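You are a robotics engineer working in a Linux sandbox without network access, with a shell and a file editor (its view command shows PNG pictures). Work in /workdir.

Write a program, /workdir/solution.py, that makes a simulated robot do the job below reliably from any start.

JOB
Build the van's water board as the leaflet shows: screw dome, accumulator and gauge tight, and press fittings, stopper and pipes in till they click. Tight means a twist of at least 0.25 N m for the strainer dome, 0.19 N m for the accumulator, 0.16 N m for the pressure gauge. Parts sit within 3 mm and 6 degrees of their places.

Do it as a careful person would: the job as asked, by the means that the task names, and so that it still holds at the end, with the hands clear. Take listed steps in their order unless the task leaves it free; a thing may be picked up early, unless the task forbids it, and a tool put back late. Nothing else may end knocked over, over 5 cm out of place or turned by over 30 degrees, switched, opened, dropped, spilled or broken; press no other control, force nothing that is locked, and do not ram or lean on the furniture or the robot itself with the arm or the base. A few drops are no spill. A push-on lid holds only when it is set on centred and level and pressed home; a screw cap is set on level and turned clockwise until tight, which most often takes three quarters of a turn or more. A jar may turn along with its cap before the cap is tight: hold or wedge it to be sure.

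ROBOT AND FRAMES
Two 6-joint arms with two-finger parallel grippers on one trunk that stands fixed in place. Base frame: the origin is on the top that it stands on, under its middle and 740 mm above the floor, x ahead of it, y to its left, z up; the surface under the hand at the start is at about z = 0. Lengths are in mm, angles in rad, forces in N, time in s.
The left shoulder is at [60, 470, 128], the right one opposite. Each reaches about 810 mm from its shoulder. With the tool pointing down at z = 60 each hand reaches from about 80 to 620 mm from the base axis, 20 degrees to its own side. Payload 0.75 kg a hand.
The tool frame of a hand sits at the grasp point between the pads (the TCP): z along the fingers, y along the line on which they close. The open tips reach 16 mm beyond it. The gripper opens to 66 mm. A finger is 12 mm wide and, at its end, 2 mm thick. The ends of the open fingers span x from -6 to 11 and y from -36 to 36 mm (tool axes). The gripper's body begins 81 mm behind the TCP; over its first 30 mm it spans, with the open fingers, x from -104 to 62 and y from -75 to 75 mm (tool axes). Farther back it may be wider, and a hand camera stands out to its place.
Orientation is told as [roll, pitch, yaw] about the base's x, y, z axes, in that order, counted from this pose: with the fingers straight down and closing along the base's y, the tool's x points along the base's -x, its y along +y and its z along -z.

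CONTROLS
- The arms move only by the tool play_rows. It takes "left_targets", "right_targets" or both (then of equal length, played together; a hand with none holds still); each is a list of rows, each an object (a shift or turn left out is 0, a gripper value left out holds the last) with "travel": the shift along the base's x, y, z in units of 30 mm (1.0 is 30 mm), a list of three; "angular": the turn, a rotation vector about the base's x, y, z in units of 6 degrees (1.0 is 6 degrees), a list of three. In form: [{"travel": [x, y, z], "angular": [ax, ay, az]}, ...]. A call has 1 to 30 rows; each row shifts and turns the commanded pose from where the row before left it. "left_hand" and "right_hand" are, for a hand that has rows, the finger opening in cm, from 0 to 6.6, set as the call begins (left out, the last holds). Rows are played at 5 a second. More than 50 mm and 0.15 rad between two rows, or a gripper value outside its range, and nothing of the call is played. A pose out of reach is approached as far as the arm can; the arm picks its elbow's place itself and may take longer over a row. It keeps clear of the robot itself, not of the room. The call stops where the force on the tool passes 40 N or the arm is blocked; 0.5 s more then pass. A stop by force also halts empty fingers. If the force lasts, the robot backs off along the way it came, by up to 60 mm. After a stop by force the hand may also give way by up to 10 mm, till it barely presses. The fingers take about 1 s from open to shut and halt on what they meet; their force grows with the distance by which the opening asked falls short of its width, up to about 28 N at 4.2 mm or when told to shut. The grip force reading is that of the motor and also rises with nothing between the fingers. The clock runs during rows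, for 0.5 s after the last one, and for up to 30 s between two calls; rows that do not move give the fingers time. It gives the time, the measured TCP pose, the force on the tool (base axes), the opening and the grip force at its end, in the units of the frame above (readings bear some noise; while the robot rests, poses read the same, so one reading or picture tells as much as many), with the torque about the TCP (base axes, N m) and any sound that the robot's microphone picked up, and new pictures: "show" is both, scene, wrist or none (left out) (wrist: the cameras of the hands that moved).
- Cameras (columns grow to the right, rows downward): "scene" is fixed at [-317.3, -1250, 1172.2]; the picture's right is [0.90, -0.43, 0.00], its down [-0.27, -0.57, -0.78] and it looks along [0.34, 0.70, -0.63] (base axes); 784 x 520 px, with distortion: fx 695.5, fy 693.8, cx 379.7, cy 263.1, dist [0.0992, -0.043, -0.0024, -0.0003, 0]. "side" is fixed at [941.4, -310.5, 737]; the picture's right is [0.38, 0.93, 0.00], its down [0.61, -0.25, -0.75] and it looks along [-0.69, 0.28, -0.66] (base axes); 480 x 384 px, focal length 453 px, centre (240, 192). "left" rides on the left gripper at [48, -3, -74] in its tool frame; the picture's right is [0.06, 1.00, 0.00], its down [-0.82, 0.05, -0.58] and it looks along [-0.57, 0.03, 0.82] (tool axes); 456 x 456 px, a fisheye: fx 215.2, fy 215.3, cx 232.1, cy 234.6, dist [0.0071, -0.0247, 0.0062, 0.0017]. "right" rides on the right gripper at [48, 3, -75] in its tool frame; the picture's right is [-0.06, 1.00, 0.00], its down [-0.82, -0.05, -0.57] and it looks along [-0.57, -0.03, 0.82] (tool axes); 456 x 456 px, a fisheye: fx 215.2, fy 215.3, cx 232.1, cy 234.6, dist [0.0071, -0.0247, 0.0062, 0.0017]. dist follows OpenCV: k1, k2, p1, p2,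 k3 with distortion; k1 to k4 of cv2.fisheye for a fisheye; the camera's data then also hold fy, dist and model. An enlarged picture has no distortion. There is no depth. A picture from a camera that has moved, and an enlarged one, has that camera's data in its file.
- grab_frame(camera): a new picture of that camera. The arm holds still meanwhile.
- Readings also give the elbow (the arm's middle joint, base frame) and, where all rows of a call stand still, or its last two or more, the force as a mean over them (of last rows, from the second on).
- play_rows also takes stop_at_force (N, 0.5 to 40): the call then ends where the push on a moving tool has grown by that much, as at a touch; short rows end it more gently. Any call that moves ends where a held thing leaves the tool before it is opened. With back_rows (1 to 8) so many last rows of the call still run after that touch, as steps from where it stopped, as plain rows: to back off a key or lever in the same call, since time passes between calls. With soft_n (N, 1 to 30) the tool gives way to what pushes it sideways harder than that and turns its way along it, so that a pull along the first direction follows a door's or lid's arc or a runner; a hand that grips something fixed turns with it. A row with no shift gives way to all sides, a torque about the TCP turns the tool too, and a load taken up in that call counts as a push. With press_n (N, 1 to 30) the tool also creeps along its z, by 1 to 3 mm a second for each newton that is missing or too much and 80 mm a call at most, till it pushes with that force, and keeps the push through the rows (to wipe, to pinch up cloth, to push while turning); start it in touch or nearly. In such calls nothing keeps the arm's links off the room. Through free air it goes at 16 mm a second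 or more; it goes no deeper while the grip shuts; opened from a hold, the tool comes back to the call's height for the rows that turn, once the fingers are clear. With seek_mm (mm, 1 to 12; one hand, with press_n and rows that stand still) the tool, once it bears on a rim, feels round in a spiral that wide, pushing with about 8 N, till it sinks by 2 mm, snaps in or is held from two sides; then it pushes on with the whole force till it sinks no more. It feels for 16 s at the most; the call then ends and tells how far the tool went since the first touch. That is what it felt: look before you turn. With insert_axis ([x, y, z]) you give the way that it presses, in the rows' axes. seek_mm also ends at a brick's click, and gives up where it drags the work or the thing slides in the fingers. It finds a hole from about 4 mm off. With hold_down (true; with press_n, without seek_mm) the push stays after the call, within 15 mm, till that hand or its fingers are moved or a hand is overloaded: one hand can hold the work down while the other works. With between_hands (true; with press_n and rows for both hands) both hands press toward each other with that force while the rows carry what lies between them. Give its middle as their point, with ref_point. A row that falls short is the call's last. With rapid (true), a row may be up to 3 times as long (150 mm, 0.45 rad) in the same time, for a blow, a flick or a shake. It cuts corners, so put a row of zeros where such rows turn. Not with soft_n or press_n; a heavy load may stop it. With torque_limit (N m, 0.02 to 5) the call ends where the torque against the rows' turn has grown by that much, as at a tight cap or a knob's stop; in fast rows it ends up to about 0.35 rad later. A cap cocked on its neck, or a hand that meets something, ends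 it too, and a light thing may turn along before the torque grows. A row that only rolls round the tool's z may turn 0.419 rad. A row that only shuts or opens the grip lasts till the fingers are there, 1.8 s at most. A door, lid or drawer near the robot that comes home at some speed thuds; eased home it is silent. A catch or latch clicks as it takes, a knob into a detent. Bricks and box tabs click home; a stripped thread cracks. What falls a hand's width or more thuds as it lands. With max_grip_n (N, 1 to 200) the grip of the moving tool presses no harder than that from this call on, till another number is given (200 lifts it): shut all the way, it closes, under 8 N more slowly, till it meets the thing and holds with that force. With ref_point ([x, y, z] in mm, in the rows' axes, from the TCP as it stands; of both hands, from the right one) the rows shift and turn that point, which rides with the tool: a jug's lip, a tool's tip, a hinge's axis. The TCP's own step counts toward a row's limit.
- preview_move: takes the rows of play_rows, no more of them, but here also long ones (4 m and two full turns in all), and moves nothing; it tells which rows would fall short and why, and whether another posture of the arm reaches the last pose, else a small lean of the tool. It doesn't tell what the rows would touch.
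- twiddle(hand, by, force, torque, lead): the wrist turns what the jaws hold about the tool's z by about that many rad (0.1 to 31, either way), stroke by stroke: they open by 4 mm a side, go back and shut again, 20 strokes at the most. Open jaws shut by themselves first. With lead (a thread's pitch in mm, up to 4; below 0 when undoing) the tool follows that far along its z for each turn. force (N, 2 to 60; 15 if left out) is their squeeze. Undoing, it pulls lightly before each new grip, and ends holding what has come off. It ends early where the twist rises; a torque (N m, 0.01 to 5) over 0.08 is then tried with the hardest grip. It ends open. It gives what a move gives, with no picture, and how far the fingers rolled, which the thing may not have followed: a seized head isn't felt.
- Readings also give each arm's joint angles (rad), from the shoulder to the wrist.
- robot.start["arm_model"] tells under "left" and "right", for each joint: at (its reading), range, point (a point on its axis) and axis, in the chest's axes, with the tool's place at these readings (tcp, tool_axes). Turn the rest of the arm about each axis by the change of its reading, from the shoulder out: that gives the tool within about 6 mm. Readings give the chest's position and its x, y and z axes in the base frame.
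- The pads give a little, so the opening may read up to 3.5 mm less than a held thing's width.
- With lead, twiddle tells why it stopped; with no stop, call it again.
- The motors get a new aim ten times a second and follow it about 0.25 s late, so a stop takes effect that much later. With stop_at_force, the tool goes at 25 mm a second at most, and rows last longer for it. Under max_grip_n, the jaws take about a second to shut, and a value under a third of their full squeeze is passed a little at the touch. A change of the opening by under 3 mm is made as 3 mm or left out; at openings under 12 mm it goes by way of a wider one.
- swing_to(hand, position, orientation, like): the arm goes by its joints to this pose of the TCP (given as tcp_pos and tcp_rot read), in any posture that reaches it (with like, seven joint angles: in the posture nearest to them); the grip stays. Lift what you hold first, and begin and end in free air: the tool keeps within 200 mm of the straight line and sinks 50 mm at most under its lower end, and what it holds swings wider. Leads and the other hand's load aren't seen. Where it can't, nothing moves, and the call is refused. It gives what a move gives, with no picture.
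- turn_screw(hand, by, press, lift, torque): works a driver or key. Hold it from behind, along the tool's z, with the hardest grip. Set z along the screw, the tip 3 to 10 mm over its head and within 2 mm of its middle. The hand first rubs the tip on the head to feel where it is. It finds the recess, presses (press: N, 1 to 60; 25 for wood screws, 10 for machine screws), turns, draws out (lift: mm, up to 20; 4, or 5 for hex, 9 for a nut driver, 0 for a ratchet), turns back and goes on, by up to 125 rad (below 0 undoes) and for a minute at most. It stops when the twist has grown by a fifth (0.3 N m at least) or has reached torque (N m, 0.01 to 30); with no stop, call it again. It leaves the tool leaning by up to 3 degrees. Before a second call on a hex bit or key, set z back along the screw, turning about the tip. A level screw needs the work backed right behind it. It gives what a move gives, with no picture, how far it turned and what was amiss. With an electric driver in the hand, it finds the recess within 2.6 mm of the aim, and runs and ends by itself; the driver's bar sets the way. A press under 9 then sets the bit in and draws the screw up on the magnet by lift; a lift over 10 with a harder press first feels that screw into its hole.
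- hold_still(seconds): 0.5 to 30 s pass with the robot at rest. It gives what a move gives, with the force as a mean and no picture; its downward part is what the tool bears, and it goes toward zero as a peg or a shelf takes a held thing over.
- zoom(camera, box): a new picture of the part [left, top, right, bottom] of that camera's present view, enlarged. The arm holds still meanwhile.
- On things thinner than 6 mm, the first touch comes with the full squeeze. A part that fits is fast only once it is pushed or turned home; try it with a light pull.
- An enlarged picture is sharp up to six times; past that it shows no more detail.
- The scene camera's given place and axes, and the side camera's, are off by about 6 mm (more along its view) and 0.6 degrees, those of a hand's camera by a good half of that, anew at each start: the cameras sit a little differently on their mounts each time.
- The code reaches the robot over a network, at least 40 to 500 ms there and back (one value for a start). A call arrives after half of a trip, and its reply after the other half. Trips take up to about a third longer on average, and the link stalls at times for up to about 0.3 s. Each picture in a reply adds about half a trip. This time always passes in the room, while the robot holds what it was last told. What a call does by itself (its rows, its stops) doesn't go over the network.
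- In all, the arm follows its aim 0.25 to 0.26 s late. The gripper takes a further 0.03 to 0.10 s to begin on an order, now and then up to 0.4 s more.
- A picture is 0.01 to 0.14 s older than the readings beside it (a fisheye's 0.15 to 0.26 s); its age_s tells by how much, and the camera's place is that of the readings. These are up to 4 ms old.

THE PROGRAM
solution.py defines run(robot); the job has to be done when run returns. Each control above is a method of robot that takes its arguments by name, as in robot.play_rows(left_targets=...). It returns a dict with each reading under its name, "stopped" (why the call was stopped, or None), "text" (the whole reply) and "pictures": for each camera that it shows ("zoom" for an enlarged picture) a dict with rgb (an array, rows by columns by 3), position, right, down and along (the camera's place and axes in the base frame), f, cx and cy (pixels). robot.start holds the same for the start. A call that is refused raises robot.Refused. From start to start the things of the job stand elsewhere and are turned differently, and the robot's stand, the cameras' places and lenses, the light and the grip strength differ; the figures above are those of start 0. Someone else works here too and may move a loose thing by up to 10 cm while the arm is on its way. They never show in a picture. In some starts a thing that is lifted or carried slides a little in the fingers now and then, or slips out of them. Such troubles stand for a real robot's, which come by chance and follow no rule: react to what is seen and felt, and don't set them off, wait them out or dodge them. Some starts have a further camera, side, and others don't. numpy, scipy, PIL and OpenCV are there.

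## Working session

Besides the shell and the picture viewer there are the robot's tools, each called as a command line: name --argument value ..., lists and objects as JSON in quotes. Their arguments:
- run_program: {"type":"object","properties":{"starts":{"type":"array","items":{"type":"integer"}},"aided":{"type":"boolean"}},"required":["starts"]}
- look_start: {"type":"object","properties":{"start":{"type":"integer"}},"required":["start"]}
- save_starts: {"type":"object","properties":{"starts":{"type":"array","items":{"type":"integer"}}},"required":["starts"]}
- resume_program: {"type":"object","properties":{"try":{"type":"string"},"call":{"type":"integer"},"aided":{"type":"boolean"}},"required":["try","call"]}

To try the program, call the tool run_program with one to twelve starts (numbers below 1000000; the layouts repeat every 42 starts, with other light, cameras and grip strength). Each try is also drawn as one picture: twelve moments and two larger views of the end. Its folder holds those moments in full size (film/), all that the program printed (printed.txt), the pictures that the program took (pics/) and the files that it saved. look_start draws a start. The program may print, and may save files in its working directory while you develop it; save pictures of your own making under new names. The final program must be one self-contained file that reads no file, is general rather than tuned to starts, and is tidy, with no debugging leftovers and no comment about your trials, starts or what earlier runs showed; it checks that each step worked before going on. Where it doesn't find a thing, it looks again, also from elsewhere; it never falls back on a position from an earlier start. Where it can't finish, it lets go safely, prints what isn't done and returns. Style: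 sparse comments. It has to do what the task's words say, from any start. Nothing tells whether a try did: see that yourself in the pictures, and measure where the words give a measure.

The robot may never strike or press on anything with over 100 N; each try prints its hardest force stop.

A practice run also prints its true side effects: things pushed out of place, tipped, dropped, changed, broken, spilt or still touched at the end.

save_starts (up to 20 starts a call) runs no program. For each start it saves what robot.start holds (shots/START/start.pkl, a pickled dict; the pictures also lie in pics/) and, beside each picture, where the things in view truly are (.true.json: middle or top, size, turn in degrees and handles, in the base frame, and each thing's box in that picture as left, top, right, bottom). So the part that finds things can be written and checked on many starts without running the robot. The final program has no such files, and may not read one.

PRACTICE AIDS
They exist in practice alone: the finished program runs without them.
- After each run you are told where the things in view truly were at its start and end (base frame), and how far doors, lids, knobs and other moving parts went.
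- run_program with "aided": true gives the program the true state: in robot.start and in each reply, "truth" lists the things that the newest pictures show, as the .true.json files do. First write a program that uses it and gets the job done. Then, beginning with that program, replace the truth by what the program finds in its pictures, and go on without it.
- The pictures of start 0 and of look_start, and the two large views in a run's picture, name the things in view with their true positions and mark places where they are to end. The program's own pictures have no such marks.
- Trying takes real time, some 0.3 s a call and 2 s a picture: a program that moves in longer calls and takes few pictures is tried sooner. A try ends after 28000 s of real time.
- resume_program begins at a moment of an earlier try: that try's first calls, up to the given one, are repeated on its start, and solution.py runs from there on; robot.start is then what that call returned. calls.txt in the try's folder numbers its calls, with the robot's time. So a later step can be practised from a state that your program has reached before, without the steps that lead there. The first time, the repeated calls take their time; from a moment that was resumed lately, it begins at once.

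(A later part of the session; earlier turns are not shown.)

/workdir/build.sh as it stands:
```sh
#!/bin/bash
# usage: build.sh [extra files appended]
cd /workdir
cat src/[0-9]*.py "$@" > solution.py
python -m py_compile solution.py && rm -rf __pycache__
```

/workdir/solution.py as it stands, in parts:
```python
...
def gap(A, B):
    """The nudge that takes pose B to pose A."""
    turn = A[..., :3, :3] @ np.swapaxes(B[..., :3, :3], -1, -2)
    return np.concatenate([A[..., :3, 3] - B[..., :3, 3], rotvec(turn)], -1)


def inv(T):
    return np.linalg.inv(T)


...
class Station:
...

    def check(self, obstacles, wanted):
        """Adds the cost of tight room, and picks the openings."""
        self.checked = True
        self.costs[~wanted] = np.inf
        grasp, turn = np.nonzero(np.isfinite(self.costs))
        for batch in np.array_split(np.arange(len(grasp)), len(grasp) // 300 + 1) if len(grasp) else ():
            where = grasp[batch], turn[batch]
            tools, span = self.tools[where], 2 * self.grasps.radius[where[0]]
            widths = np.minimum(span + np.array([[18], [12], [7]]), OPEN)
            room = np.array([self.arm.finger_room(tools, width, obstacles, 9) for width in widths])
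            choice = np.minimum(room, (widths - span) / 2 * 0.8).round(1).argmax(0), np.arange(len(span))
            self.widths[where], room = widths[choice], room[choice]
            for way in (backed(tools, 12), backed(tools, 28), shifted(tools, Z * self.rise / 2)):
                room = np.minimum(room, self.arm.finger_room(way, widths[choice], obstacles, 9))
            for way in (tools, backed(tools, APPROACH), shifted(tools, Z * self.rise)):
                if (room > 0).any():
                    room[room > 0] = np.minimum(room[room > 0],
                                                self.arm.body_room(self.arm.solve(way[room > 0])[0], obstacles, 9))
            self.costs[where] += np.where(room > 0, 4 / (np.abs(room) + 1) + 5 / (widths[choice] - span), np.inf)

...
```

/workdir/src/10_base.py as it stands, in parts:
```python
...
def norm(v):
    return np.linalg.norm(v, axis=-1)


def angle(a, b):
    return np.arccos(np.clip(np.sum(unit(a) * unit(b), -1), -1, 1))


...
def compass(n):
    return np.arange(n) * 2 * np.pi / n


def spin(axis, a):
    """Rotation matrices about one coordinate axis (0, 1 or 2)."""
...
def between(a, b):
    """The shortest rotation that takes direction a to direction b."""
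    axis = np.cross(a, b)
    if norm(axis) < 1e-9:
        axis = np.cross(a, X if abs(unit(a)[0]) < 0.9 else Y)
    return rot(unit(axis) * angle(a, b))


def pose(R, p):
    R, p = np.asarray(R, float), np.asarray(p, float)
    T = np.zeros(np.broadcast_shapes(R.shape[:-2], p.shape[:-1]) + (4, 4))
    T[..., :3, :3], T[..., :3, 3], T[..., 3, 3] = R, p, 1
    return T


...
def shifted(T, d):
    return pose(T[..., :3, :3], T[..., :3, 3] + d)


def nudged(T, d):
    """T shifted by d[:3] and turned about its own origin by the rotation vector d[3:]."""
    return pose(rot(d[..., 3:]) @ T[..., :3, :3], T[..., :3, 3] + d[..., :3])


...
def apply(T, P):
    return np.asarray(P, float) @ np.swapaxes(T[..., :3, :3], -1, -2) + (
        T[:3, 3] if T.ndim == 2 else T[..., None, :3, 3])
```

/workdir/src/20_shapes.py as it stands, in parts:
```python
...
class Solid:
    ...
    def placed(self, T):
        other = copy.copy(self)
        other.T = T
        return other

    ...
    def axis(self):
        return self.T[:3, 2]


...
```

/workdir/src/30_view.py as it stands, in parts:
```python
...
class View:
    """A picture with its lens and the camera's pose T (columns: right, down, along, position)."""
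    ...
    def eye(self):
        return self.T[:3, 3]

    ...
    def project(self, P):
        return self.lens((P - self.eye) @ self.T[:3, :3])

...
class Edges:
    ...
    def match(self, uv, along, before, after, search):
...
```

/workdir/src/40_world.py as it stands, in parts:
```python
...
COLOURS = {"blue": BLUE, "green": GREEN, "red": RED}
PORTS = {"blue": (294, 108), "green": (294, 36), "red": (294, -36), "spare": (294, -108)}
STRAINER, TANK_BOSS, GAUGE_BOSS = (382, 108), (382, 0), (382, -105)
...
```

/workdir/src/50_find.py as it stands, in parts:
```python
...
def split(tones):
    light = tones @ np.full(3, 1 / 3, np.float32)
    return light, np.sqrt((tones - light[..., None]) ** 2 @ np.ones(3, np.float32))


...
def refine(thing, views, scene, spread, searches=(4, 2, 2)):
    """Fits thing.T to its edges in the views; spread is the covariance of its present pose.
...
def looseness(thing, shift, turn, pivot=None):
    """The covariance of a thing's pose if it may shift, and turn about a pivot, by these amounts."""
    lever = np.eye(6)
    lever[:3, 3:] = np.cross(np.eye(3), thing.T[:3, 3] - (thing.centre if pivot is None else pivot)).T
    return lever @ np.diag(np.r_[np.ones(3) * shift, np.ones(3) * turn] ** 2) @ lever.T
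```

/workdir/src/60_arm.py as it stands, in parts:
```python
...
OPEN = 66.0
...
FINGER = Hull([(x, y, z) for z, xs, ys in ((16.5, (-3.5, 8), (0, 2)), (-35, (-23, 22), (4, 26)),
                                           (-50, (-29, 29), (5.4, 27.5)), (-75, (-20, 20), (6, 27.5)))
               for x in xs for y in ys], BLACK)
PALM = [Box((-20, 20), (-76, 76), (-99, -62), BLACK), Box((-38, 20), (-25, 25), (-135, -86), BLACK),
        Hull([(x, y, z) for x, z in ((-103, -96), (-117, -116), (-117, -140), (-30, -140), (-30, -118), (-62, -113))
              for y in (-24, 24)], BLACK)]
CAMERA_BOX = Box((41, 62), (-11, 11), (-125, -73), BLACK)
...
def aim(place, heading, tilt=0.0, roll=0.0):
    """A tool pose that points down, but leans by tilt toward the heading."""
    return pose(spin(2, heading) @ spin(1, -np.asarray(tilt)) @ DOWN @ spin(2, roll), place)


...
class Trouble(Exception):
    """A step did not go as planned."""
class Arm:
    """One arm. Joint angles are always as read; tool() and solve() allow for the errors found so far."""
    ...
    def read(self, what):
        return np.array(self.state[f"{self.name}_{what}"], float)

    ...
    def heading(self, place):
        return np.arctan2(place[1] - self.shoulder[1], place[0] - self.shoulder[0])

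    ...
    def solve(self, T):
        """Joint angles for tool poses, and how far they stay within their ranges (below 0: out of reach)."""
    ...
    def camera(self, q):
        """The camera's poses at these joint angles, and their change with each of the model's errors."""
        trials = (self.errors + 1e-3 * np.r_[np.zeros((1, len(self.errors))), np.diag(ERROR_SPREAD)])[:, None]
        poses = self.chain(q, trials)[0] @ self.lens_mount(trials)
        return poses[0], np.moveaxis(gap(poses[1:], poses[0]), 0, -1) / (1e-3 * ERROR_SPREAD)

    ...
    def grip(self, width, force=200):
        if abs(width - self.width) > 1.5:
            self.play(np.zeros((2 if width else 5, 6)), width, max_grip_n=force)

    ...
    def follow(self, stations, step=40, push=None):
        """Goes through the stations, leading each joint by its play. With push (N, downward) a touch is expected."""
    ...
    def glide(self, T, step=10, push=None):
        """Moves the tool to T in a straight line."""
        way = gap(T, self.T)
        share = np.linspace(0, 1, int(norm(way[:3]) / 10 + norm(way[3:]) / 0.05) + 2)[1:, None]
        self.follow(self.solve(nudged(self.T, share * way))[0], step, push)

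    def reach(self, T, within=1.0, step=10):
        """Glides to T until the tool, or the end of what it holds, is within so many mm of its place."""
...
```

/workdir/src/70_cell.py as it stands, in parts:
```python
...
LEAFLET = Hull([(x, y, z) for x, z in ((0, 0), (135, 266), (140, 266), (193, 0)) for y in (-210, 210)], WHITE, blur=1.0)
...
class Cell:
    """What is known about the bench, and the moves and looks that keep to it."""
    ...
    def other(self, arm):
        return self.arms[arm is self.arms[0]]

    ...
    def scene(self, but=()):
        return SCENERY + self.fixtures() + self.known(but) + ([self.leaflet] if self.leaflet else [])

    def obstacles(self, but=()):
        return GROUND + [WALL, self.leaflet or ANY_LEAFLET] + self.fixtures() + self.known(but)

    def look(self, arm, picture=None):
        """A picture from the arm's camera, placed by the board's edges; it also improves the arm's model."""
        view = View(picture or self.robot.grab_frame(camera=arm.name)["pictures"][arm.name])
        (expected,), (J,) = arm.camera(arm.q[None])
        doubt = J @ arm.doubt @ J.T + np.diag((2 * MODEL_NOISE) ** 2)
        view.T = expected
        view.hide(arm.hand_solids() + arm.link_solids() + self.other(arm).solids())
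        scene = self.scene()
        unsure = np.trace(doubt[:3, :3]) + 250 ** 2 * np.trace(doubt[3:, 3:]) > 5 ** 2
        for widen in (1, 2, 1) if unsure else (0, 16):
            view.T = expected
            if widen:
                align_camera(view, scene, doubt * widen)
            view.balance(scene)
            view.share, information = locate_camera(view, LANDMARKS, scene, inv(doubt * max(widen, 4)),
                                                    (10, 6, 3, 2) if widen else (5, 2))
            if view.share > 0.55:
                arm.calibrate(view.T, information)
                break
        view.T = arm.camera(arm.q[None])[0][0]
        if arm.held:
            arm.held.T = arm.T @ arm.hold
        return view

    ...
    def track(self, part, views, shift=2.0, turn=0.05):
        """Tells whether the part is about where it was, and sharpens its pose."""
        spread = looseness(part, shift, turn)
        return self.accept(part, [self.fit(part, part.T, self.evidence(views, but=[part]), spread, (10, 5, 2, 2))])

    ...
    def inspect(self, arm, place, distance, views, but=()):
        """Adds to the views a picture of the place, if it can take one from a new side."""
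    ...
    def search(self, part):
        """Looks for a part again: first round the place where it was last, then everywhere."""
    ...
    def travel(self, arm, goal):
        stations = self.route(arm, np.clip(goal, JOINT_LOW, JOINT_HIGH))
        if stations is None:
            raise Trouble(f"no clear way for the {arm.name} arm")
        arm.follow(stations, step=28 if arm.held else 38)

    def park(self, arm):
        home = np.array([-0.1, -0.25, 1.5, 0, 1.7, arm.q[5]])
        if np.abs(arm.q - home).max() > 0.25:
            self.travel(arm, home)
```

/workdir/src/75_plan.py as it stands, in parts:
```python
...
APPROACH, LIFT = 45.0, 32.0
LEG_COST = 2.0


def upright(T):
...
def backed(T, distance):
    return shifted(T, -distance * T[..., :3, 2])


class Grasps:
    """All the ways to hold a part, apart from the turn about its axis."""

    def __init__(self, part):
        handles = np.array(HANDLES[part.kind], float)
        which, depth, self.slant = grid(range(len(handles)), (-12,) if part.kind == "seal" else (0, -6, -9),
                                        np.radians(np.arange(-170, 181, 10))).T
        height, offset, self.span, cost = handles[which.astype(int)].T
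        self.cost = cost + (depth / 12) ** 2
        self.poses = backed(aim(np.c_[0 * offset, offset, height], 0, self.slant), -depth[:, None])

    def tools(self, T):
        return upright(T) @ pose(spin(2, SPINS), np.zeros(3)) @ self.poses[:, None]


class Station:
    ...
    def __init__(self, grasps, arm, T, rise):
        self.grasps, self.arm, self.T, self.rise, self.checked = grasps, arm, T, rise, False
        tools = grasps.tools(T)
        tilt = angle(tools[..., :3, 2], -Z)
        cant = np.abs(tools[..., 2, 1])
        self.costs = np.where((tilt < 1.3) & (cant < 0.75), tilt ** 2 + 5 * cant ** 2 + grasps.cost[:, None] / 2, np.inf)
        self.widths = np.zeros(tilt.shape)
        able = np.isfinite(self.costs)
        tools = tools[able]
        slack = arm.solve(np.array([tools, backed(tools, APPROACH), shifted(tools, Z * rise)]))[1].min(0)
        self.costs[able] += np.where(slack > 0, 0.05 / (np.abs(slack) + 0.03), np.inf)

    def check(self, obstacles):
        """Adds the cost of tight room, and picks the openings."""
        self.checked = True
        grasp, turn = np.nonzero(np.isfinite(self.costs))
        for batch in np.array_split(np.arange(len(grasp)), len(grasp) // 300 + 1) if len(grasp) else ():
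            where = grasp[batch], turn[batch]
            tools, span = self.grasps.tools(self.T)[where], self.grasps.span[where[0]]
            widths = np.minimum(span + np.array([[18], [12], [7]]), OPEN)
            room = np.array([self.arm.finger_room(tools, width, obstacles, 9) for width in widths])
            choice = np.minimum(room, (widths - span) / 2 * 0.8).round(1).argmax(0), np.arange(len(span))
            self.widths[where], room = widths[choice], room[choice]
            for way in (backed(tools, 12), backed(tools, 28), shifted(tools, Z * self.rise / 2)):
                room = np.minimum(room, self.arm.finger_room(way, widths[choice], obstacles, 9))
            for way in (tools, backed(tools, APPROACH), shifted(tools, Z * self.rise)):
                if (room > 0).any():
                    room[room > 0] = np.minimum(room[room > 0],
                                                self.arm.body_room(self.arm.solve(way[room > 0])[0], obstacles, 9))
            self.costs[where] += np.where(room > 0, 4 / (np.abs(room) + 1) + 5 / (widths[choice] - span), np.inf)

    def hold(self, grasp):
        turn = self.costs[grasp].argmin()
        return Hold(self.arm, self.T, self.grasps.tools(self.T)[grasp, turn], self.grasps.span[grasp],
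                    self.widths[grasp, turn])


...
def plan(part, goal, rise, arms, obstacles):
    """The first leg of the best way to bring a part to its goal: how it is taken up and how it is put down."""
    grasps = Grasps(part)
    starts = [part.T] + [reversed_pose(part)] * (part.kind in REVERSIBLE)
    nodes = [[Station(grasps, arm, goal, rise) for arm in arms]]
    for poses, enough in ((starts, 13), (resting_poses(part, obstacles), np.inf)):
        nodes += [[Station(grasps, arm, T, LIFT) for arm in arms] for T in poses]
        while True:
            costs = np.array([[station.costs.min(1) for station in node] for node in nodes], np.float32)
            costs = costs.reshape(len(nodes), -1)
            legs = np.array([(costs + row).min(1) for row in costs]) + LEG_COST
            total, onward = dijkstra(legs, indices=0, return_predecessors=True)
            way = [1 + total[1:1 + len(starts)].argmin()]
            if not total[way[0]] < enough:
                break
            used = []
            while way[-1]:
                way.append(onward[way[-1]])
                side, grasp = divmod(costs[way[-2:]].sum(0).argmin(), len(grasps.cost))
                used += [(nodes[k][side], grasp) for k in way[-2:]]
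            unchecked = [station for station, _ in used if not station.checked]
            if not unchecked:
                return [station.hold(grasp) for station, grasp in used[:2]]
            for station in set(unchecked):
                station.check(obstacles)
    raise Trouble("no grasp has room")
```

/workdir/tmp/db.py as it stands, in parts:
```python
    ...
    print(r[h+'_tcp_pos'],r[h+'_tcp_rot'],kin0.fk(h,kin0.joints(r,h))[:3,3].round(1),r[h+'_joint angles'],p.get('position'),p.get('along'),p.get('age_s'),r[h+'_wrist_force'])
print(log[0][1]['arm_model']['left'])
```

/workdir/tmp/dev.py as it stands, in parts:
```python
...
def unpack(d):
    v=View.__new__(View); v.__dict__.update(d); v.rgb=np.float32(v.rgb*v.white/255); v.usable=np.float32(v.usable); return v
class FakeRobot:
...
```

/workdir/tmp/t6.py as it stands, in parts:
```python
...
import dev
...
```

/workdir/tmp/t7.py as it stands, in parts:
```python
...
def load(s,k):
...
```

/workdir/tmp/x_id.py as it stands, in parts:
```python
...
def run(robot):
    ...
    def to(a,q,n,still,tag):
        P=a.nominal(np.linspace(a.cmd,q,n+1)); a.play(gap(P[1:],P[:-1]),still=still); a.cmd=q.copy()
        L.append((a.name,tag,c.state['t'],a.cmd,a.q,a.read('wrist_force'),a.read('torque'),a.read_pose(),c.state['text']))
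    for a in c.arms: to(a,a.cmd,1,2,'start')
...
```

```bash
cd /workdir; python - <<'EOF'
s=open('src/75_plan.py').read()
s=s.replace('''        self.grasps, self.arm, self.T, self.rise, self.checked = grasps, arm, T, rise, False
''','''        self.grasps, self.arm, self.T, self.rise = grasps, arm, T, rise
        self.checked = np.zeros(len(grasps.cost), bool)
''')
s=s.replace('''    def check(self, obstacles):
        """Adds the cost of tight room, and picks the openings."""
        self.checked = True
        grasp, turn = np.nonzero(np.isfinite(self.costs))
''','''    def check(self, obstacles, wanted):
        """Adds the cost of tight room to the wanted grasps, and picks their openings."""
        grasp, turn = np.nonzero(np.isfinite(self.costs) & (wanted & ~self.checked)[:, None])
        self.checked |= wanted
''')
s=s.replace('''                side, grasp = divmod(costs[way[-2:]].sum(0).argmin(), len(grasps.cost))
                used += [(nodes[k][side], grasp) for k in way[-2:]]
            unchecked = [station for station, _ in used if not station.checked]
            if not unchecked:
                return [station.hold(grasp) for station, grasp in used[:2]]
            for station in set(unchecked):
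                station.check(obstacles)
''','''                choices = costs[way[-2:]].sum(0).reshape(len(arms), -1)
                side = choices.min(1).argmin()
                used += [(nodes[k][side], choices[side]) for k in way[-2:]]
            if all(station.checked[choices.argmin()] for station, choices in used):
                return [station.hold(choices.argmin()) for station, choices in used[:2]]
            for station, choices in used:
                station.check(obstacles, choices < choices.min() + 1)
''')
s=s.replace('''        self.costs = np.where((tilt < 1.3) & (cant < 0.75), tilt ** 2 + 5 * cant ** 2 + grasps.cost[:, None] / 2, np.inf)
''','''        headroom = (tools[..., 2, :3] @ HAND_CORNERS.T).min(-1) + tools[..., 2, 3]
        self.costs = np.where((tilt < 1.3) & (cant < 0.75) & (headroom > 0),
                              tilt ** 2 + 5 * cant ** 2 + grasps.cost[:, None] / 2, np.inf)
        self.cramp = cramp(headroom, 18)
        self.costs += self.cramp
''')
s=s.replace('''            self.costs[where] += np.where(room > 0, 4 / (np.abs(room) + 1) + 5 / (widths[choice] - span), np.inf)
''','''            self.costs[where] += np.where(room > 0, cramp(room, widths[choice] - span) - self.cramp[where], np.inf)
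''')
s=s.replace('''class Grasps:''','''def cramp(room, slack):
    return 4 / (np.clip(room, 0, 9) + 1) + 5 / slack


class Grasps:''')
s=s.replace("LEG_COST = 2.0\n","LEG_COST = 2.0\nHAND_CORNERS = np.concatenate([solid.points for solid in [FINGER, CAMERA_BOX] + PALM])\n")
open('src/75_plan.py','w').write(s)
EOF
cat > src/80_job.py <<'EOF'
# ---------------------------------------------------------------- the job

class Seat(NamedTuple):
    """Where a part goes. The heights are those of its lower end: at home, at the mouth, and clear of everything."""
    place: tuple
    home: float
    mouth: float
    clear: float
    squeeze: float = 200
    twist: float = 0
    clicks: bool = False
    needs: tuple = ()

    def at(self, height):
        return at([*self.place, height])


SEATS = {
    "seal": Seat(STRAINER, 49, 61, 65),
    "screen": Seat(STRAINER, 51, 61, 61, squeeze=14, needs=("seal",)),
    "dome": Seat(STRAINER, 55, 61, 96, squeeze=16, twist=250, needs=("screen",)),
    "accumulator": Seat(TANK_BOSS, 48.5, 55, 55, twist=190),
    "gauge": Seat(GAUGE_BOSS, 48, 55, 55, twist=160),
    **{f"{name} fitting": Seat(PORTS[name], 37, 55, 55, clicks=True) for name in COLOURS},
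    "stopper": Seat(PORTS["spare"], 37, 55, 55, clicks=True),
    **{f"{name} pipe": Seat(PORTS[name], 79, 97, 97, clicks=True, needs=(f"{name} fitting",)) for name in COLOURS},
}


class Job(Cell):
    def move(self, part):
        """Takes the part to its seat, or to a place from which it can be taken there."""
        seat = SEATS[part.name]
        goal = seat.at(seat.clear if part.kind == "seal" else seat.home + 2)
        take, put = plan(part, goal, seat.clear + 22 - goal[2, 3], self.arms, self.obstacles(but=[part]))
        part.T = take.T
        self.pick(part, take)
        if put.T is not goal:
            self.set_down(part, put)
        elif part.kind == "seal":
            self.lay_over(part, put)
        else:
            self.insert(part, put)

    def pick(self, part, take):
        arm = take.arm
        self.park(self.other(arm))
        arm.grip(take.opening)
        self.travel(arm, arm.solve(backed(take.tool, APPROACH))[0])
        if not self.track(part, [self.look(arm)], [2, 2, 0.7], [0.02, 0.02, 0.06]):
            raise Trouble("it is not where it was")
        middle = apply(take.T, part.middle)
        tool = shifted(pose(between(take.T[:3, 2], part.axis), np.zeros(3)) @ shifted(take.tool, -middle), part.centre)
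        arm.reach(backed(tool, 32), 1.5)
        if arm.reach(tool, 1.0, step=7) > 4:
            raise Trouble("the fingers do not get round it")
        arm.grip(0, SEATS[part.name].squeeze)
        if not -4.5 < arm.width - take.span < 2:
            part.seen = False
            raise Trouble("the fingers missed it")
        slip = gap(inv(arm.T) @ tool, np.eye(4)) * [1, 0, 1, 0, 1, 0]
        arm.held, arm.hold = part, nudged(np.eye(4), slip) @ inv(tool) @ part.T
        arm.glide(shifted(arm.T, Z * LIFT), step=7)

    def measure(self, arm, views):
        """Finds how the held part sits in the fingers."""
        part = arm.held
        to_world = np.kron(np.eye(2), arm.T[:3, :3])
        spread = looseness(part.placed(arm.hold), [2, 0.7, 2], [0.015, 0.06, 0.015], np.zeros(3))
        share = refine(part, views, self.scene(but=[part]), to_world @ spread @ to_world.T, (10, 5, 2, 2))
        arm.hold = inv(arm.T) @ part.T
        return share

    @staticmethod
    def carrying(put, T):
        """The tool's pose, turned as in the plan, that has the held part at T."""
        tools = T @ pose(spin(2, compass(720)), np.zeros(3)) @ inv(put.arm.hold)
        return tools[norm(gap(tools, put.tool)[:, 3:]).argmin()]

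    def release(self, arm, opening):
        arm.held = None
        arm.grip(opening)
        arm.glide(backed(arm.T, APPROACH))

    def set_down(self, part, put):
        arm = put.arm
        self.travel(arm, arm.solve(self.carrying(put, shifted(put.T, Z * LIFT)))[0])
        self.measure(arm, [self.look(arm)])
        arm.reach(self.carrying(put, shifted(put.T, Z * 4)), 1.5)
        arm.glide(self.carrying(put, put.T), push=0.5)
        self.release(arm, put.opening)
        self.track(part, [self.look(arm)], [4, 4, 0.7], [0.02, 0.02, 0.1])

    def hover(self, part, put):
        """Holds the part just over its seat, measured from two sides."""
        arm, seat = put.arm, SEATS[part.name]
        self.travel(arm, arm.solve(self.carrying(put, seat.at(seat.clear + 22)))[0])
        watcher = self.other(arm)
        watcher.grip(OPEN)
        self.measure(arm, self.inspect(watcher, np.r_[seat.place, seat.clear + 8], 150, [self.look(arm)], but=[part]))
        arm.reach(self.carrying(put, seat.at(seat.clear + 6)), 1.5)
        self.measure(arm, [self.look(arm), self.look(watcher)])

    def lay_over(self, part, put):
        arm, seat = put.arm, SEATS[part.name]
        self.hover(part, put)
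        arm.reach(self.carrying(put, seat.at(seat.clear)), 0.6)
        self.release(arm, 14)
        self.check(part)

    def insert(self, part, put):
        arm, seat = put.arm, SEATS[part.name]
        self.hover(part, put)
        arm.reach(self.carrying(put, seat.at(seat.mouth + 2)), 0.6, step=5)
        arm.glide(self.carrying(put, seat.at(seat.mouth - 4)), step=2, push=2)
        for radius in (1.2, 2.2, 3.2):
            if part.T[2, 3] < seat.mouth - 3.5:
                break
            circle = spin(2, compass(12)) @ X * radius
            arm.follow(arm.solve(shifted(self.carrying(put, seat.at(seat.mouth - 2)), circle))[0], step=1, push=3)
        if part.T[2, 3] > seat.mouth - 3.5:
            raise Trouble("it does not go in")
        arm.glide(self.carrying(put, seat.at(seat.home + 1)), step=3, push=2)
        if seat.clicks:
            self.press(arm, part)
        arm.press(0)
        self.release(arm, put.opening)
        self.check(part)

    def press(self, arm, part):
        self.state["sounds"].clear()
        for push in (10, 18, 25, 30):
            arm.press(push)
            if self.state["sounds"]:
                part.done = True
                break
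        arm.press(3)

    def check(self, part):
        seat = SEATS[part.name]
        part.T = seat.at(seat.home)
        self.track(part, [self.look(arm) for arm in self.arms])

    def straddle(self, part, height, opening):
        """Puts a hand over the seated part, in line with it. Gives the arm and the tool poses that lead out."""
        place = np.r_[SEATS[part.name].place, part.T[2, 3] + height]
        arm = min(self.arms, key=lambda arm: norm(arm.shoulder - place))
        for lean in (0, 0.25, 0.5):
            tool = aim(place, arm.heading(place), lean)
            outside = backed(tool, part.length - height + 30)
            q, slack = arm.solve(outside)
            if slack > 0.2:
                break
        self.park(self.other(arm))
        arm.grip(opening)
        self.travel(arm, q)
        self.look(arm)
        arm.reach(outside, 1.5)
        arm.glide(tool, step=7)
        arm.reach(aim(place, arm.heading(place)), 0.6)
        return arm, [tool, outside]


EOF
cat > tmp/x_log.py <<'EOF'
import pickle,time,os,re,traceback
from PIL import Image
np.set_printoptions(linewidth=200,suppress=True,precision=2)
START=int(re.search(r'start(\d+)',os.getcwd()).group(1))
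DBG=open('dbg.txt','w')
def fmt(x):
    if isinstance(x,np.ndarray): return '['+' '.join(fmt(v) for v in x)+']'
    if isinstance(x,(float,np.floating)): return ('%.2f'%x).replace('0.','.') if abs(x)<.995 else '%.1f'%x
    return str(x)
def log(*a): print(*[fmt(x) for x in a if not(isinstance(x,str) and not x)],file=DBG,flush=True)
class Spy:
    def __init__(s,r): s.r=r; s.start=r.start; s.Refused=r.Refused; s.n=0; s.last=r.start
    def __getattr__(s,k):
        def f(**a): s.n+=1; s.last=getattr(s.r,k)(**a); return s.last
        return f
_init=Cell.__init__
def init(self,robot): _init(self,Spy(robot)); CELL[:]=[self]
Cell.__init__=init; CELL=[]
_play=Arm.play
def play(self,nudges,width=None,**k):
    try: _play(self,nudges,width,**k)
    finally:
        s=self.state; T=self.T
        extra=[l[:150] for l in s['text'].split('\n') if not re.match(r'(t:|left_|right_|chest|left joints|right joints|stops so|stopped:)',l)]
        log(f"  #{self.robot.n} t{s['t']:.0f} {self.name[0]}{len(nudges)}",*(('tip',self.held.T[:3,3],self.held.axis[:2]) if self.held else (T[:3,3],np.degrees(angle(T[:3,2],-Z)))),'F',np.int32(self.read('wrist_force').round()),*(('w',self.width,float(self.read('grasp_force'))) if width is not None or self.held else ()),*extra)
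Arm.play=play
_look=Cell.look; NV=[0]
def pack(v):
    v=copy.copy(v); v.rgb=cv2.imencode('.png',np.uint8(np.round(v.rgb*255/v.white)))[1]; v.usable=cv2.imencode('.png',np.uint8(v.usable))[1]; return dict(v.__dict__)
def look(self,arm,picture=None):
    e=arm.camera(arm.q[None])[0][0]; v=_look(self,arm,picture); NV[0]+=1; v.n=NV[0]
    log(f'  look{NV[0]} {arm.name[0]}',v.share,gap(v.T,e)[:3])
    pickle.dump(dict(view=pack(v),parts={n:p.T for n,p in self.parts.items()},done=[n for n,p in self.parts.items() if p.done],tool=arm.T,width=arm.width,arm=arm.name,held=[(a.held and a.held.name,a.hold) for a in self.arms],leaflet=self.leaflet and self.leaflet.T,errors=[a.errors for a in self.arms],state={k:x for k,x in self.state.items() if k not in('pictures','truth','arm_model')},truth=self.robot.last.get('truth')),open(f'v{NV[0]}.pkl','wb'))
    return v
Cell.look=look
NS=[0]
def snap(c,P,tag,size=130):
    for cam in ('side','scene'):
        if cam not in c.robot.start['pictures']: continue
        v=View(c.robot.start['pictures'][cam]); Q=np.asarray(P,float)-Y*np.mean([a.errors[10] for a in c.arms]); u,w=v.project(Q); h=size/2*v.focal[0]/norm(Q-v.eye)
        try: r=c.robot.zoom(camera=cam,box=[int(u-h*1.25),int(w-h),int(u+h*1.25),int(w+h)])
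        except c.robot.Refused as e: continue
        Image.fromarray(r['pictures']['zoom']['rgb']).save(f'z{NS[0]:02d}_{tag}.png'); break
    NS[0]+=1
def wrap(cls,name,before=None,after=None):
    f=getattr(cls,name)
    def g(self,*a,**k):
        x=before(self,*a,**k) if before else None; r=f(self,*a,**k)
        if after: after(self,r,x,*a,**k)
        return r
    setattr(cls,name,g)
for _n in ('pick','set_down','insert','lay_over','search','straddle','screw','install','check'):
    if hasattr(Job,_n): wrap(Job,_n,lambda s,p,*a,_n=_n,**k: log(_n.upper(),p.name,*((a[0].arm.name,'tilt',np.degrees(angle(a[0].tool[:3,2],-Z)),'at',apply(inv(a[0].T),a[0].tool[:3,3])[2],'open',a[0].opening,a[0].T[:3,3],a[0].T[:3,2]) if a and isinstance(a[0],Hold) else ())))
wrap(Job,'measure',lambda s,a,v,*x:a.hold,lambda s,r,h,a,v,*x:log(' hold',[w.n for w in v],r,gap(a.hold,h)*[1,1,1,57,57,57]))
wrap(Job,'accept',lambda s,p,f:p.T,lambda s,r,T,p,f:log(' seen' if r else ' UNSEEN',p.name,*((p.centre,p.axis) if r else ()),*(('moved',p.centre-apply(T,p.middle)) if r and T is not None else ()),*[np.array(x[:3]) for x in sorted(f,key=lambda x:-x.merit)[:2]]))
wrap(Arm,'press',lambda s,p:log('  press',p))
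EOF
cat > tmp/x_exp.py <<'EOF'
def quick(c):
    for a in c.arms: c.look(a,c.robot.start['pictures'][a.name])
    det,lf=pickle.load(open(f'/workdir/tmp/det{START}.pkl','rb')); c.leaflet=LEAFLET.placed(lf)
    for n,T in det.items(): c.parts[n].T=T
    for a in c.arms:
        c.park(c.other(a))
        for x,y,z,tilt,roll in [(340,90,210,0.25,0.9),(230,300,190,-0.25,-0.7),(490,250,230,0.2,-1.2)]:
            p=np.array([x,-a.sign*y,z]); c.travel(a,a.solve(aim(p,a.heading(p),tilt,-a.sign*roll))[0]); c.look(a)
def bring(c,n):
    p=c.parts[n]
    for i in range(3):
        c.move(p); snap(c,p.centre,p.kind)
        if norm(p.T[:2,3]-SEATS[n].place)<10: break
    return p
def e_screw(c,n,h):
    p=bring(c,n); w=min(66,2*p.radius+12); a,out=c.straddle(p,h,w); q0=a.solve(aim(out[0][:3,3],a.heading(out[0][:3,3])))[0]
    for G,N in ((8,10),(8,10),(8,10),(14,3),(22,3),(200,4)):
        q=q0.copy(); q[5]=-1.5*a.sign; a.follow([q]); c.look(a); a.reach(pose(a.tool(q)[:3,:3],out[0][:3,3]),.6); q=a.q; a.grip(0,G)
        for i in range(N):
            q[5]=a.q[5]+.3*a.sign; a.follow([q],push=3); log('   lag',int(1000*a.sign*(a.order-a.q)[5]),'M',a.read('torque'),a.width)
        a.press(0); a.grip(w); snap(c,p.T[:3,3]+Z*15,f'tw{G}',90); log('TRUTH',[(t['name'],t.get('middle'),t.get('turn_deg')) if 0 else t for t in c.robot.last.get('truth',[]) if n in t['name'] and 'seal' not in t['name']])
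    a.follow([q0])
    for T in out: a.glide(T)
    c.check(p)
def run(robot):
    c=Job(robot); quick(c)
    if START in(0,33): bring(c,'seal'); bring(c,'screen'); e_screw(c,'dome',30)
    if START==19: bring(c,'blue fitting'); bring(c,'green fitting'); bring(c,'stopper'); bring(c,'green pipe')
    if START==25: bring(c,'blue fitting'); bring(c,'blue pipe')
    if START==17: e_screw(c,'accumulator',78)
    if START==16: e_screw(c,'gauge',42)
EOF
./build.sh tmp/x_log.py tmp/x_exp.py; sed -i 's/v.rgb=np.float32(v.rgb\*v.white\/255); v.usable=np.float32(v.usable)/dec=lambda x:cv2.imdecode(x,-1) if x.ndim==1 else x; v.rgb=np.float32(dec(v.rgb)*v.white\/255); v.usable=np.float32(dec(v.usable))/' tmp/dev.py; python tmp/t6.py 25; head -c 600 shots/0/pics/000_side.true.json; df -h . | tail -1
```

```text
25: seal 5.6 l 10 | scen 4.2 l 0 | dome 3.9 l -10 | acor 5.3 l 40 | gage 5.3 r -50 | blng 10.7 r 100 via [ 130. -160.] 50 1s| grng 10.9 l 100 via [121. 119.] 50 2s| reng 10.7 r -90 via [ 130. -140.] 50 1s| ster 13.7 r -90 via [ 118. -140.] 66 2s| blpe 3.8 r -20 | grpe 3.6 r -10 | repe 3.5 r 0 | 
{"time_s": 0.0, "things": [{"name": "dome seal", "centre": [325.0, 230.0, 19.0], "size": [54.0, 54.0, 4.0], "yaw": -90.0, "tilt": 0, "foot_top_z": [17.0, 21.0], "box": [342, 194, 366, 211]}, {"name": "strainer screen", "centre": [199.0, -32.0, 31.0], "size": [30.0, 30.0, 44.0], "yaw": 141.0, "tilt": 0, "foot_top_z": [9.0, 53.0], "box": [223, 183, 236, 205]}, {"name": "strainer dome", "centre": [327.0, 314.0, 34.0], "size": [52.0, 52.0, 50.0], "yaw": -34.0, "tilt": 0, "foot_top_z": [9.0, 59.0], "box": [372, 175, 399, 204]}, {"name": "accumulator", "centre": [241.0, 249.0, 36.0], "size": [56.0, /dev/vda        252G  3.1G   79G   4% /
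```

```bash
cd /workdir; sed -i "s/(t\['name'\],t.get('middle'),t.get('turn_deg')) if 0 else t for/(t['yaw'],t['tilt'],t['foot_top_z']) for/" tmp/x_exp.py; ./build.sh tmp/x_log.py tmp/x_exp.py; cat > tmp/show.sh <<'EOF'
#!/bin/bash
# show.sh run from [to] [width]
sed -n "/$2/,${3:+/$3/}${3:+p;d;}\$p" /workdir/runs/$1/dbg.txt 2>/dev/null | sed -E 's/^ +//' | cut -c1-${4:-200}
EOF
cat > tmp/show.sh <<'EOF'
#!/bin/bash
# show.sh run from [to] [width]
awk -v a="$2" -v b="${3:-@@@}" 'on&&$0~b{exit} $0~a{on=1} on' /workdir/runs/$1/dbg.txt | sed -E 's/^ +//' | cut -c1-${4:-200}
EOF
```

```text
(no output)
```

run_program --starts '[0,16,17,19,25]' --aided true

```text
start 0: the program ran to its end; ended at 311 s after 204 calls; force stops 0; side effects: none; picture: runs/014_start0/film.png
truly, at the start (base frame, mm): dome seal middle [325.0, 230.0, 19.0], turned -90.0 degrees; strainer screen middle [199.0, -32.0, 31.0], turned 141.0 degrees; strainer dome middle [327.0, 314.0, 34.0], turned -34.0 degrees; accumulator middle [241.0, 249.0, 36.0], turned -14.0 degrees; pressure gauge middle [336.0, 420.0, 23.0], turned -108.0 degrees; check fitting middle [441.0, -384.0, 21.0], turned -84.0 degrees; pipe tail middle [380.0, -320.0, 49.0], turned -90.0 degrees; check fitting middle [331.0, -408.0, 21.0], turned -161.0 degrees; pipe tail middle [380.0, -390.0, 49.0], turned -90.0 degrees; check fitting middle [304.0, -247.0, 21.0], turned 148.0 degrees; pipe tail middle [380.0, -250.0, 49.0], turned -90.0 degrees; port stopper middle [180.0, -413.0, 13.0], turned 103.0 degrees; manifold plate middle [340.0, -20.0, 36.0], turned -90.0 degrees; water kit board middle [330.0, -20.0, 15.0], turned -90.0 degrees; water board leaflet middle [607.0, 32.0, 133.0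], turned -89.0 degrees
truly, at the end (base frame, mm): dome seal middle [381.0, 88.0, 53.0], turned 169.0 degrees; strainer screen middle [381.0, 88.0, 73.0], turned 138.0 degrees; strainer dome middle [381.0, 89.0, 80.0], turned -180.0 degrees; accumulator middle [241.0, 249.0, 36.0], turned -14.0 degrees; pressure gauge middle [336.0, 420.0, 23.0], turned -108.0 degrees; check fitting middle [441.0, -384.0, 21.0], turned -84.0 degrees; pipe tail middle [380.0, -320.0, 49.0], turned -90.0 degrees; check fitting middle [331.0, -408.0, 21.0], turned -161.0 degrees; pipe tail middle [380.0, -390.0, 49.0], turned -90.0 degrees; check fitting middle [304.0, -247.0, 21.0], turned 148.0 degrees; pipe tail middle [380.0, -250.0, 49.0], turned -90.0 degrees; port stopper middle [180.0, -413.0, 13.0], turned 104.0 degrees; manifold plate middle [340.0, -20.0, 36.0], turned -90.0 degrees; water kit board middle [330.0, -20.0, 15.0], turned -90.0 degrees; water board leaflet middle [607.0, 32.0, 133.0], turned -89.0 degrees; orange t-shirt middle [398.0, -757.0, 32.0], its own corners (two of the hem, then the upper outer ends) [[337.0, -761.0, 2.0], [390.0, -755.0, 1.0], [431.0, -858.0, 1.0], [347.0, -682.0, 1.0]], the middle of its top edge [481.0, -766.0, 3.0], 18% lying open
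truly, parts that move: label printer cover turns from 0 (shut) to 110 (open) degrees: -0 at the start, -0 to -0 on the way, -0 at the end

start 16: the program crashed; ended at 40 s after 19 calls; force stops 0; side effects: none; picture: runs/014_start16/film.png
truly, at the start (base frame, mm): dome seal middle [325.0, 230.0, 19.0], turned -90.0 degrees; strainer screen middle [349.0, 308.0, 31.0], turned 120.0 degrees; strainer dome middle [418.0, 421.0, 32.0], turned 123.0 degrees; accumulator middle [109.0, 56.0, 27.0], turned 176.0 degrees; pressure gauge middle [220.0, 219.0, 32.0], turned 153.0 degrees; check fitting middle [301.0, -385.0, 21.0], turned 158.0 degrees; pipe tail middle [380.0, -320.0, 49.0], turned -90.0 degrees; check fitting middle [487.0, -361.0, 14.0], turned 106.0 degrees; pipe tail middle [380.0, -390.0, 49.0], turned -90.0 degrees; check fitting middle [158.0, -213.0, 12.0], turned -169.0 degrees; pipe tail middle [380.0, -250.0, 49.0], turned -90.0 degrees; port stopper middle [210.0, -466.0, 18.0], turned -97.0 degrees; manifold plate middle [340.0, -20.0, 36.0], turned -90.0 degrees; water kit board middle [330.0, -20.0, 15.0], turned -90.0 degrees; water board leaflet middle [596.0, -25.0, 133.0], turned -91.0 degrees
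truly, at the end (base frame, mm): dome seal middle [325.0, 230.0, 19.0], turned -90.0 degrees; strainer screen middle [349.0, 308.0, 31.0], turned 120.0 degrees; strainer dome middle [418.0, 421.0, 32.0], turned 123.0 degrees; accumulator middle [109.0, 56.0, 27.0], turned 176.0 degrees; pressure gauge middle [287.0, 181.0, 32.0], turned -32.0 degrees; check fitting middle [301.0, -385.0, 21.0], turned 158.0 degrees; pipe tail middle [380.0, -320.0, 49.0], turned -90.0 degrees; check fitting middle [487.0, -361.0, 14.0], turned 106.0 degrees; pipe tail middle [380.0, -390.0, 49.0], turned -90.0 degrees; check fitting middle [158.0, -213.0, 12.0], turned -169.0 degrees; pipe tail middle [380.0, -250.0, 49.0], turned -90.0 degrees; port stopper middle [210.0, -466.0, 18.0], turned -97.0 degrees; manifold plate middle [340.0, -20.0, 36.0], turned -90.0 degrees; water kit board middle [330.0, -20.0, 15.0], turned -90.0 degrees; orange t-shirt middle [398.0, -757.0, 32.0], its own corners (two of the hem, then the upper outer ends) [[337.0, -761.0, 2.0], [390.0, -755.0, 1.0], [431.0, -858.0, 1.0], [347.0, -682.0, 1.0]], the middle of its top edge [481.0, -766.0, 3.0], 18% lying open; water board leaflet middle [596.0, -25.0, 133.0], turned -91.0 degrees
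Traceback (most recent call last):
  File "solution.py", line 1661, in run
    if START==16: e_screw(c,'gauge',42)
                  ~~~~~~~^^^^^^^^^^^^^^
  File "solution.py", line 1646, in e_screw
    p=bring(c,n); w=min(66,2*p.radius+12); a,out=c.straddle(p,h,w); q0=a.solve(aim(out[0][:3,3],a.heading(out[0][:3,3])))[0]
  File "solution.py", line 1642, in bring
    c.move(p); snap(c,p.centre,p.kind)
    ~~~~~~^^^
  File "solution.py", line 1448, in move
    self.pick(part, take)
    ~~~~~~~~~^^^^^^^^^^^^
  File "solution.py", line 1622, in g
    x=before(self,*a,**k) if before else None; r=f(self,*a,**k)
                                                 ~^^^^^^^^^^^^^
  File "solution.py", line 1462, in pick
    raise Trouble("it is not where it was")
<run_path>.Trouble: it is not where it was

start 17: the program ran to its end; ended at 247 s after 145 calls; force stops 0; side effects: none; picture: runs/014_start17/film.png
truly, at the start (base frame, mm): dome seal middle [325.0, 280.0, 19.0], turned -90.0 degrees; strainer screen middle [208.0, 313.0, 31.0], turned 6.0 degrees; strainer dome middle [222.0, 418.0, 34.0], turned 35.0 degrees; accumulator middle [65.0, 119.0, 28.0], turned -20.0 degrees; pressure gauge middle [360.0, 393.0, 32.0], turned 93.0 degrees; check fitting middle [204.0, -235.0, 21.0], turned 107.0 degrees; pipe tail middle [380.0, -270.0, 49.0], turned -90.0 degrees; check fitting middle [200.0, -178.0, 21.0], turned -174.0 degrees; pipe tail middle [380.0, -340.0, 49.0], turned -90.0 degrees; check fitting middle [221.0, -103.0, 21.0], turned -45.0 degrees; pipe tail middle [380.0, -200.0, 49.0], turned -90.0 degrees; port stopper middle [289.0, -407.0, 14.0], turned -53.0 degrees; manifold plate middle [340.0, 30.0, 36.0], turned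 -90.0 degrees; water kit board middle [330.0, 30.0, 15.0], turned -90.0 degrees; water board leaflet middle [590.0, 97.0, 133.0], turned -92.0 degrees
truly, at the end (base frame, mm): dome seal middle [325.0, 280.0, 19.0], turned -90.0 degrees; strainer screen middle [208.0, 313.0, 31.0], turned 6.0 degrees; strainer dome middle [222.0, 418.0, 34.0], turned 35.0 degrees; accumulator middle [382.0, 30.0, 110.0], turned -142.0 degrees; pressure gauge middle [360.0, 393.0, 32.0], turned 93.0 degrees; check fitting middle [204.0, -235.0, 21.0], turned 107.0 degrees; pipe tail middle [380.0, -270.0, 49.0], turned -90.0 degrees; check fitting middle [200.0, -178.0, 21.0], turned -174.0 degrees; pipe tail middle [380.0, -340.0, 49.0], turned -90.0 degrees; check fitting middle [221.0, -103.0, 21.0], turned -45.0 degrees; pipe tail middle [380.0, -200.0, 49.0], turned -90.0 degrees; port stopper middle [289.0, -407.0, 14.0], turned -63.0 degrees; manifold plate middle [340.0, 30.0, 36.0], turned -90.0 degrees; water kit board middle [330.0, 30.0, 15.0], turned -90.0 degrees; water board leaflet middle [590.0, 97.0, 133.0], turned -92.0 degrees; orange t-shirt middle [398.0, -707.0, 32.0], its own corners (two of the hem, then the upper outer ends) [[337.0, -711.0, 2.0], [390.0, -705.0, 1.0], [431.0, -808.0, 1.0], [347.0, -632.0, 1.0]], the middle of its top edge [481.0, -716.0, 3.0], 18% lying open
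truly, parts that move: label printer cover turns from 0 (shut) to 110 (open) degrees: -0 at the start, -0 to -0 on the way, -0 at the end

start 19: the program crashed; ended at 159 s after 99 calls; force stops 1, the hardest at 43 N; side effects: wb base is still touched; wb stopper is still touched; picture: runs/014_start19/film.png
truly, at the start (base frame, mm): dome seal middle [325.0, 230.0, 19.0], turned -90.0 degrees; strainer screen middle [218.0, -50.0, 31.0], turned 84.0 degrees; strainer dome middle [236.0, 286.0, 34.0], turned -91.0 degrees; accumulator middle [599.0, 390.0, 27.0], turned -166.0 degrees; pressure gauge middle [220.0, 371.0, 32.0], turned -130.0 degrees; check fitting middle [480.0, -268.0, 17.0], turned 36.0 degrees; pipe tail middle [380.0, -320.0, 49.0], turned -90.0 degrees; check fitting middle [130.0, -310.0, 12.0], turned 4.0 degrees; pipe tail middle [380.0, -390.0, 49.0], turned -90.0 degrees; check fitting middle [447.0, -435.0, 21.0], turned 162.0 degrees; pipe tail middle [380.0, -250.0, 49.0], turned -90.0 degrees; port stopper middle [339.0, -301.0, 20.0], turned -145.0 degrees; manifold plate middle [340.0, -20.0, 36.0], turned -90.0 degrees; water kit board middle [330.0, -20.0, 15.0], turned -90.0 degrees; water board leaflet middle [588.0, -13.0, 133.0], turned -89.0 degrees
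truly, at the end (base frame, mm): dome seal middle [325.0, 230.0, 19.0], turned -90.0 degrees; strainer screen middle [218.0, -50.0, 31.0], turned 84.0 degrees; strainer dome middle [236.0, 286.0, 34.0], turned -91.0 degrees; accumulator middle [599.0, 390.0, 27.0], turned -166.0 degrees; pressure gauge middle [220.0, 371.0, 32.0], turned -130.0 degrees; check fitting middle [294.0, 88.0, 67.0], turned -150.0 degrees; pipe tail middle [380.0, -320.0, 49.0], turned -90.0 degrees; check fitting middle [294.0, 16.0, 67.0], turned 60.0 degrees; pipe tail middle [380.0, -390.0, 49.0], turned -90.0 degrees; check fitting middle [447.0, -435.0, 21.0], turned 162.0 degrees; pipe tail middle [380.0, -250.0, 49.0], turned -90.0 degrees; port stopper middle [294.0, -128.0, 58.0], turned -103.0 degrees; water kit board middle [330.0, -20.0, 15.0], turned -90.0 degrees; manifold plate middle [340.0, -20.0, 36.0], turned -90.0 degrees; water board leaflet middle [588.0, -13.0, 133.0], turned -89.0 degrees
truly, parts that move: label printer cover turns from 0 (shut) to 110 (open) degrees: -0 at the start, -0 to -0 on the way, -0 at the end
Traceback (most recent call last):
  File "solution.py", line 1658, in run
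    if START==19: bring(c,'blue fitting'); bring(c,'green fitting'); bring(c,'stopper'); bring(c,'green pipe')
                                                                     ~~~~~^^^^^^^^^^^^^
  File "solution.py", line 1642, in bring
    c.move(p); snap(c,p.centre,p.kind)
    ~~~~~~^^^
  File "solution.py", line 1454, in move
    self.insert(part, put)
    ~~~~~~~~~~~^^^^^^^^^^^
  File "solution.py", line 1622, in g
    x=before(self,*a,**k) if before else None; r=f(self,*a,**k)
                                                 ~^^^^^^^^^^^^^
  File "solution.py", line 1536, in insert
    self.press(arm, part)
    ~~~~~~~~~~^^^^^^^^^^^
  File "solution.py", line 1544, in press
    arm.press(push)
    ~~~~~~~~~^^^^^^
  File "solution.py", line 1622, in g
    x=before(self,*a,**k) if before else None; r=f(self,*a,**k)
                                                 ~^^^^^^^^^^^^^
  File "solution.py", line 1040, in press
    self.command(np.linspace(self.order, self.q + self.strain(push), 5)[1:])
    ~~~~~~~~~~~~^^^^^^^^^^^^^^^^^^^^^^^^^^^^^^^^^^^^^^^^^^^^^^^^^^^^^^^^^^^^
  File "solution.py", line 1010, in command
    self.play([*np.repeat(moves / pieces[:, None], pieces, 0), np.zeros(6)])
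    ~~~~~~~~~^^^^^^^^^^^^^^^^^^^^^^^^^^^^^^^^^^^^^^^^^^^^^^^^^^^^^^^^^^^^^^^
  File "solution.py", line 1595, in play
    try: _play(self,nudges,width,**k)
         ~~~~~^^^^^^^^^^^^^^^^^^^^^^^
  File "solution.py", line 997, in play
    raise Trouble(f"{self.name} arm: {self.state['stopped'] or 'out of reach'}")
<run_path>.Trouble: right arm: stopped in row 5 (right hand): the force on the tool passed its limit at 43 N (the readings are from after the stop); the commanded pose is now the measured one

start 25: the program crashed; ended at 78 s after 39 calls; force stops 1, the hardest at 40 N; side effects: wb base is still touched; wb check1 is still touched; picture: runs/014_start25/film.png
truly, at the start (base frame, mm): dome seal middle [325.0, 230.0, 19.0], turned -90.0 degrees; strainer screen middle [322.0, 387.0, 31.0], turned -156.0 degrees; strainer dome middle [179.0, 166.0, 32.0], turned 65.0 degrees; accumulator middle [512.0, 523.0, 27.0], turned -123.0 degrees; pressure gauge middle [254.0, 243.0, 32.0], turned -69.0 degrees; check fitting middle [459.0, -323.0, 21.0], turned 39.0 degrees; pipe tail middle [380.0, -320.0, 49.0], turned -90.0 degrees; check fitting middle [216.0, 32.0, 21.0], turned -123.0 degrees; pipe tail middle [380.0, -390.0, 49.0], turned -90.0 degrees; check fitting middle [311.0, -377.0, 21.0], turned 122.0 degrees; pipe tail middle [380.0, -250.0, 49.0], turned -90.0 degrees; port stopper middle [227.0, -388.0, 20.0], turned 113.0 degrees; manifold plate middle [340.0, -20.0, 36.0], turned -90.0 degrees; water kit board middle [330.0, -20.0, 15.0], turned -90.0 degrees; water board leaflet middle [613.0, 79.0, 133.0], turned -90.0 degrees
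truly, at the end (base frame, mm): dome seal middle [325.0, 230.0, 19.0], turned -90.0 degrees; strainer screen middle [322.0, 387.0, 31.0], turned -156.0 degrees; strainer dome middle [179.0, 166.0, 32.0], turned 65.0 degrees; accumulator middle [512.0, 523.0, 27.0], turned -123.0 degrees; pressure gauge middle [254.0, 243.0, 32.0], turned -69.0 degrees; check fitting middle [294.0, 88.0, 69.0], turned 171.0 degrees; pipe tail middle [380.0, -320.0, 49.0], turned -90.0 degrees; check fitting middle [216.0, 32.0, 21.0], turned -123.0 degrees; pipe tail middle [380.0, -390.0, 49.0], turned -90.0 degrees; check fitting middle [311.0, -377.0, 21.0], turned 122.0 degrees; pipe tail middle [380.0, -250.0, 49.0], turned -90.0 degrees; port stopper middle [227.0, -388.0, 20.0], turned 113.0 degrees; manifold plate middle [340.0, -20.0, 36.0], turned -90.0 degrees; water kit board middle [330.0, -20.0, 15.0], turned -90.0 degrees; water board leaflet middle [613.0, 79.0, 133.0], turned -90.0 degrees
truly, parts that move: label printer cover turns from 0 (shut) to 110 (open) degrees: -0 at the start, -0 to -0 on the way, -0 at the end
Traceback (most recent call last):
  File "solution.py", line 1659, in run
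    if START==25: bring(c,'blue fitting'); bring(c,'blue pipe')
                  ~~~~~^^^^^^^^^^^^^^^^^^
  File "solution.py", line 1642, in bring
    c.move(p); snap(c,p.centre,p.kind)
    ~~~~~~^^^
  File "solution.py", line 1454, in move
    self.insert(part, put)
    ~~~~~~~~~~~^^^^^^^^^^^
  File "solution.py", line 1622, in g
    x=before(self,*a,**k) if before else None; r=f(self,*a,**k)
                                                 ~^^^^^^^^^^^^^
  File "solution.py", line 1536, in insert
    self.press(arm, part)
    ~~~~~~~~~~^^^^^^^^^^^
  File "solution.py", line 1544, in press
    arm.press(push)
    ~~~~~~~~~^^^^^^
  File "solution.py", line 1622, in g
    x=before(self,*a,**k) if before else None; r=f(self,*a,**k)
                                                 ~^^^^^^^^^^^^^
  File "solution.py", line 1040, in press
    self.command(np.linspace(self.order, self.q + self.strain(push), 5)[1:])
    ~~~~~~~~~~~~^^^^^^^^^^^^^^^^^^^^^^^^^^^^^^^^^^^^^^^^^^^^^^^^^^^^^^^^^^^^
  File "solution.py", line 1010, in command
    self.play([*np.repeat(moves / pieces[:, None], pieces, 0), np.zeros(6)])
    ~~~~~~~~~^^^^^^^^^^^^^^^^^^^^^^^^^^^^^^^^^^^^^^^^^^^^^^^^^^^^^^^^^^^^^^^
  File "solution.py", line 1595, in play
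    try: _play(self,nudges,width,**k)
         ~~~~~^^^^^^^^^^^^^^^^^^^^^^^
  File "solution.py", line 997, in play
    raise Trouble(f"{self.name} arm: {self.state['stopped'] or 'out of reach'}")
<run_path>.Trouble: right arm: stopped in row 5 (right hand): the force on the tool passed its limit at 40 N (the readings are from after the stop); the commanded pose is now the measured one
```

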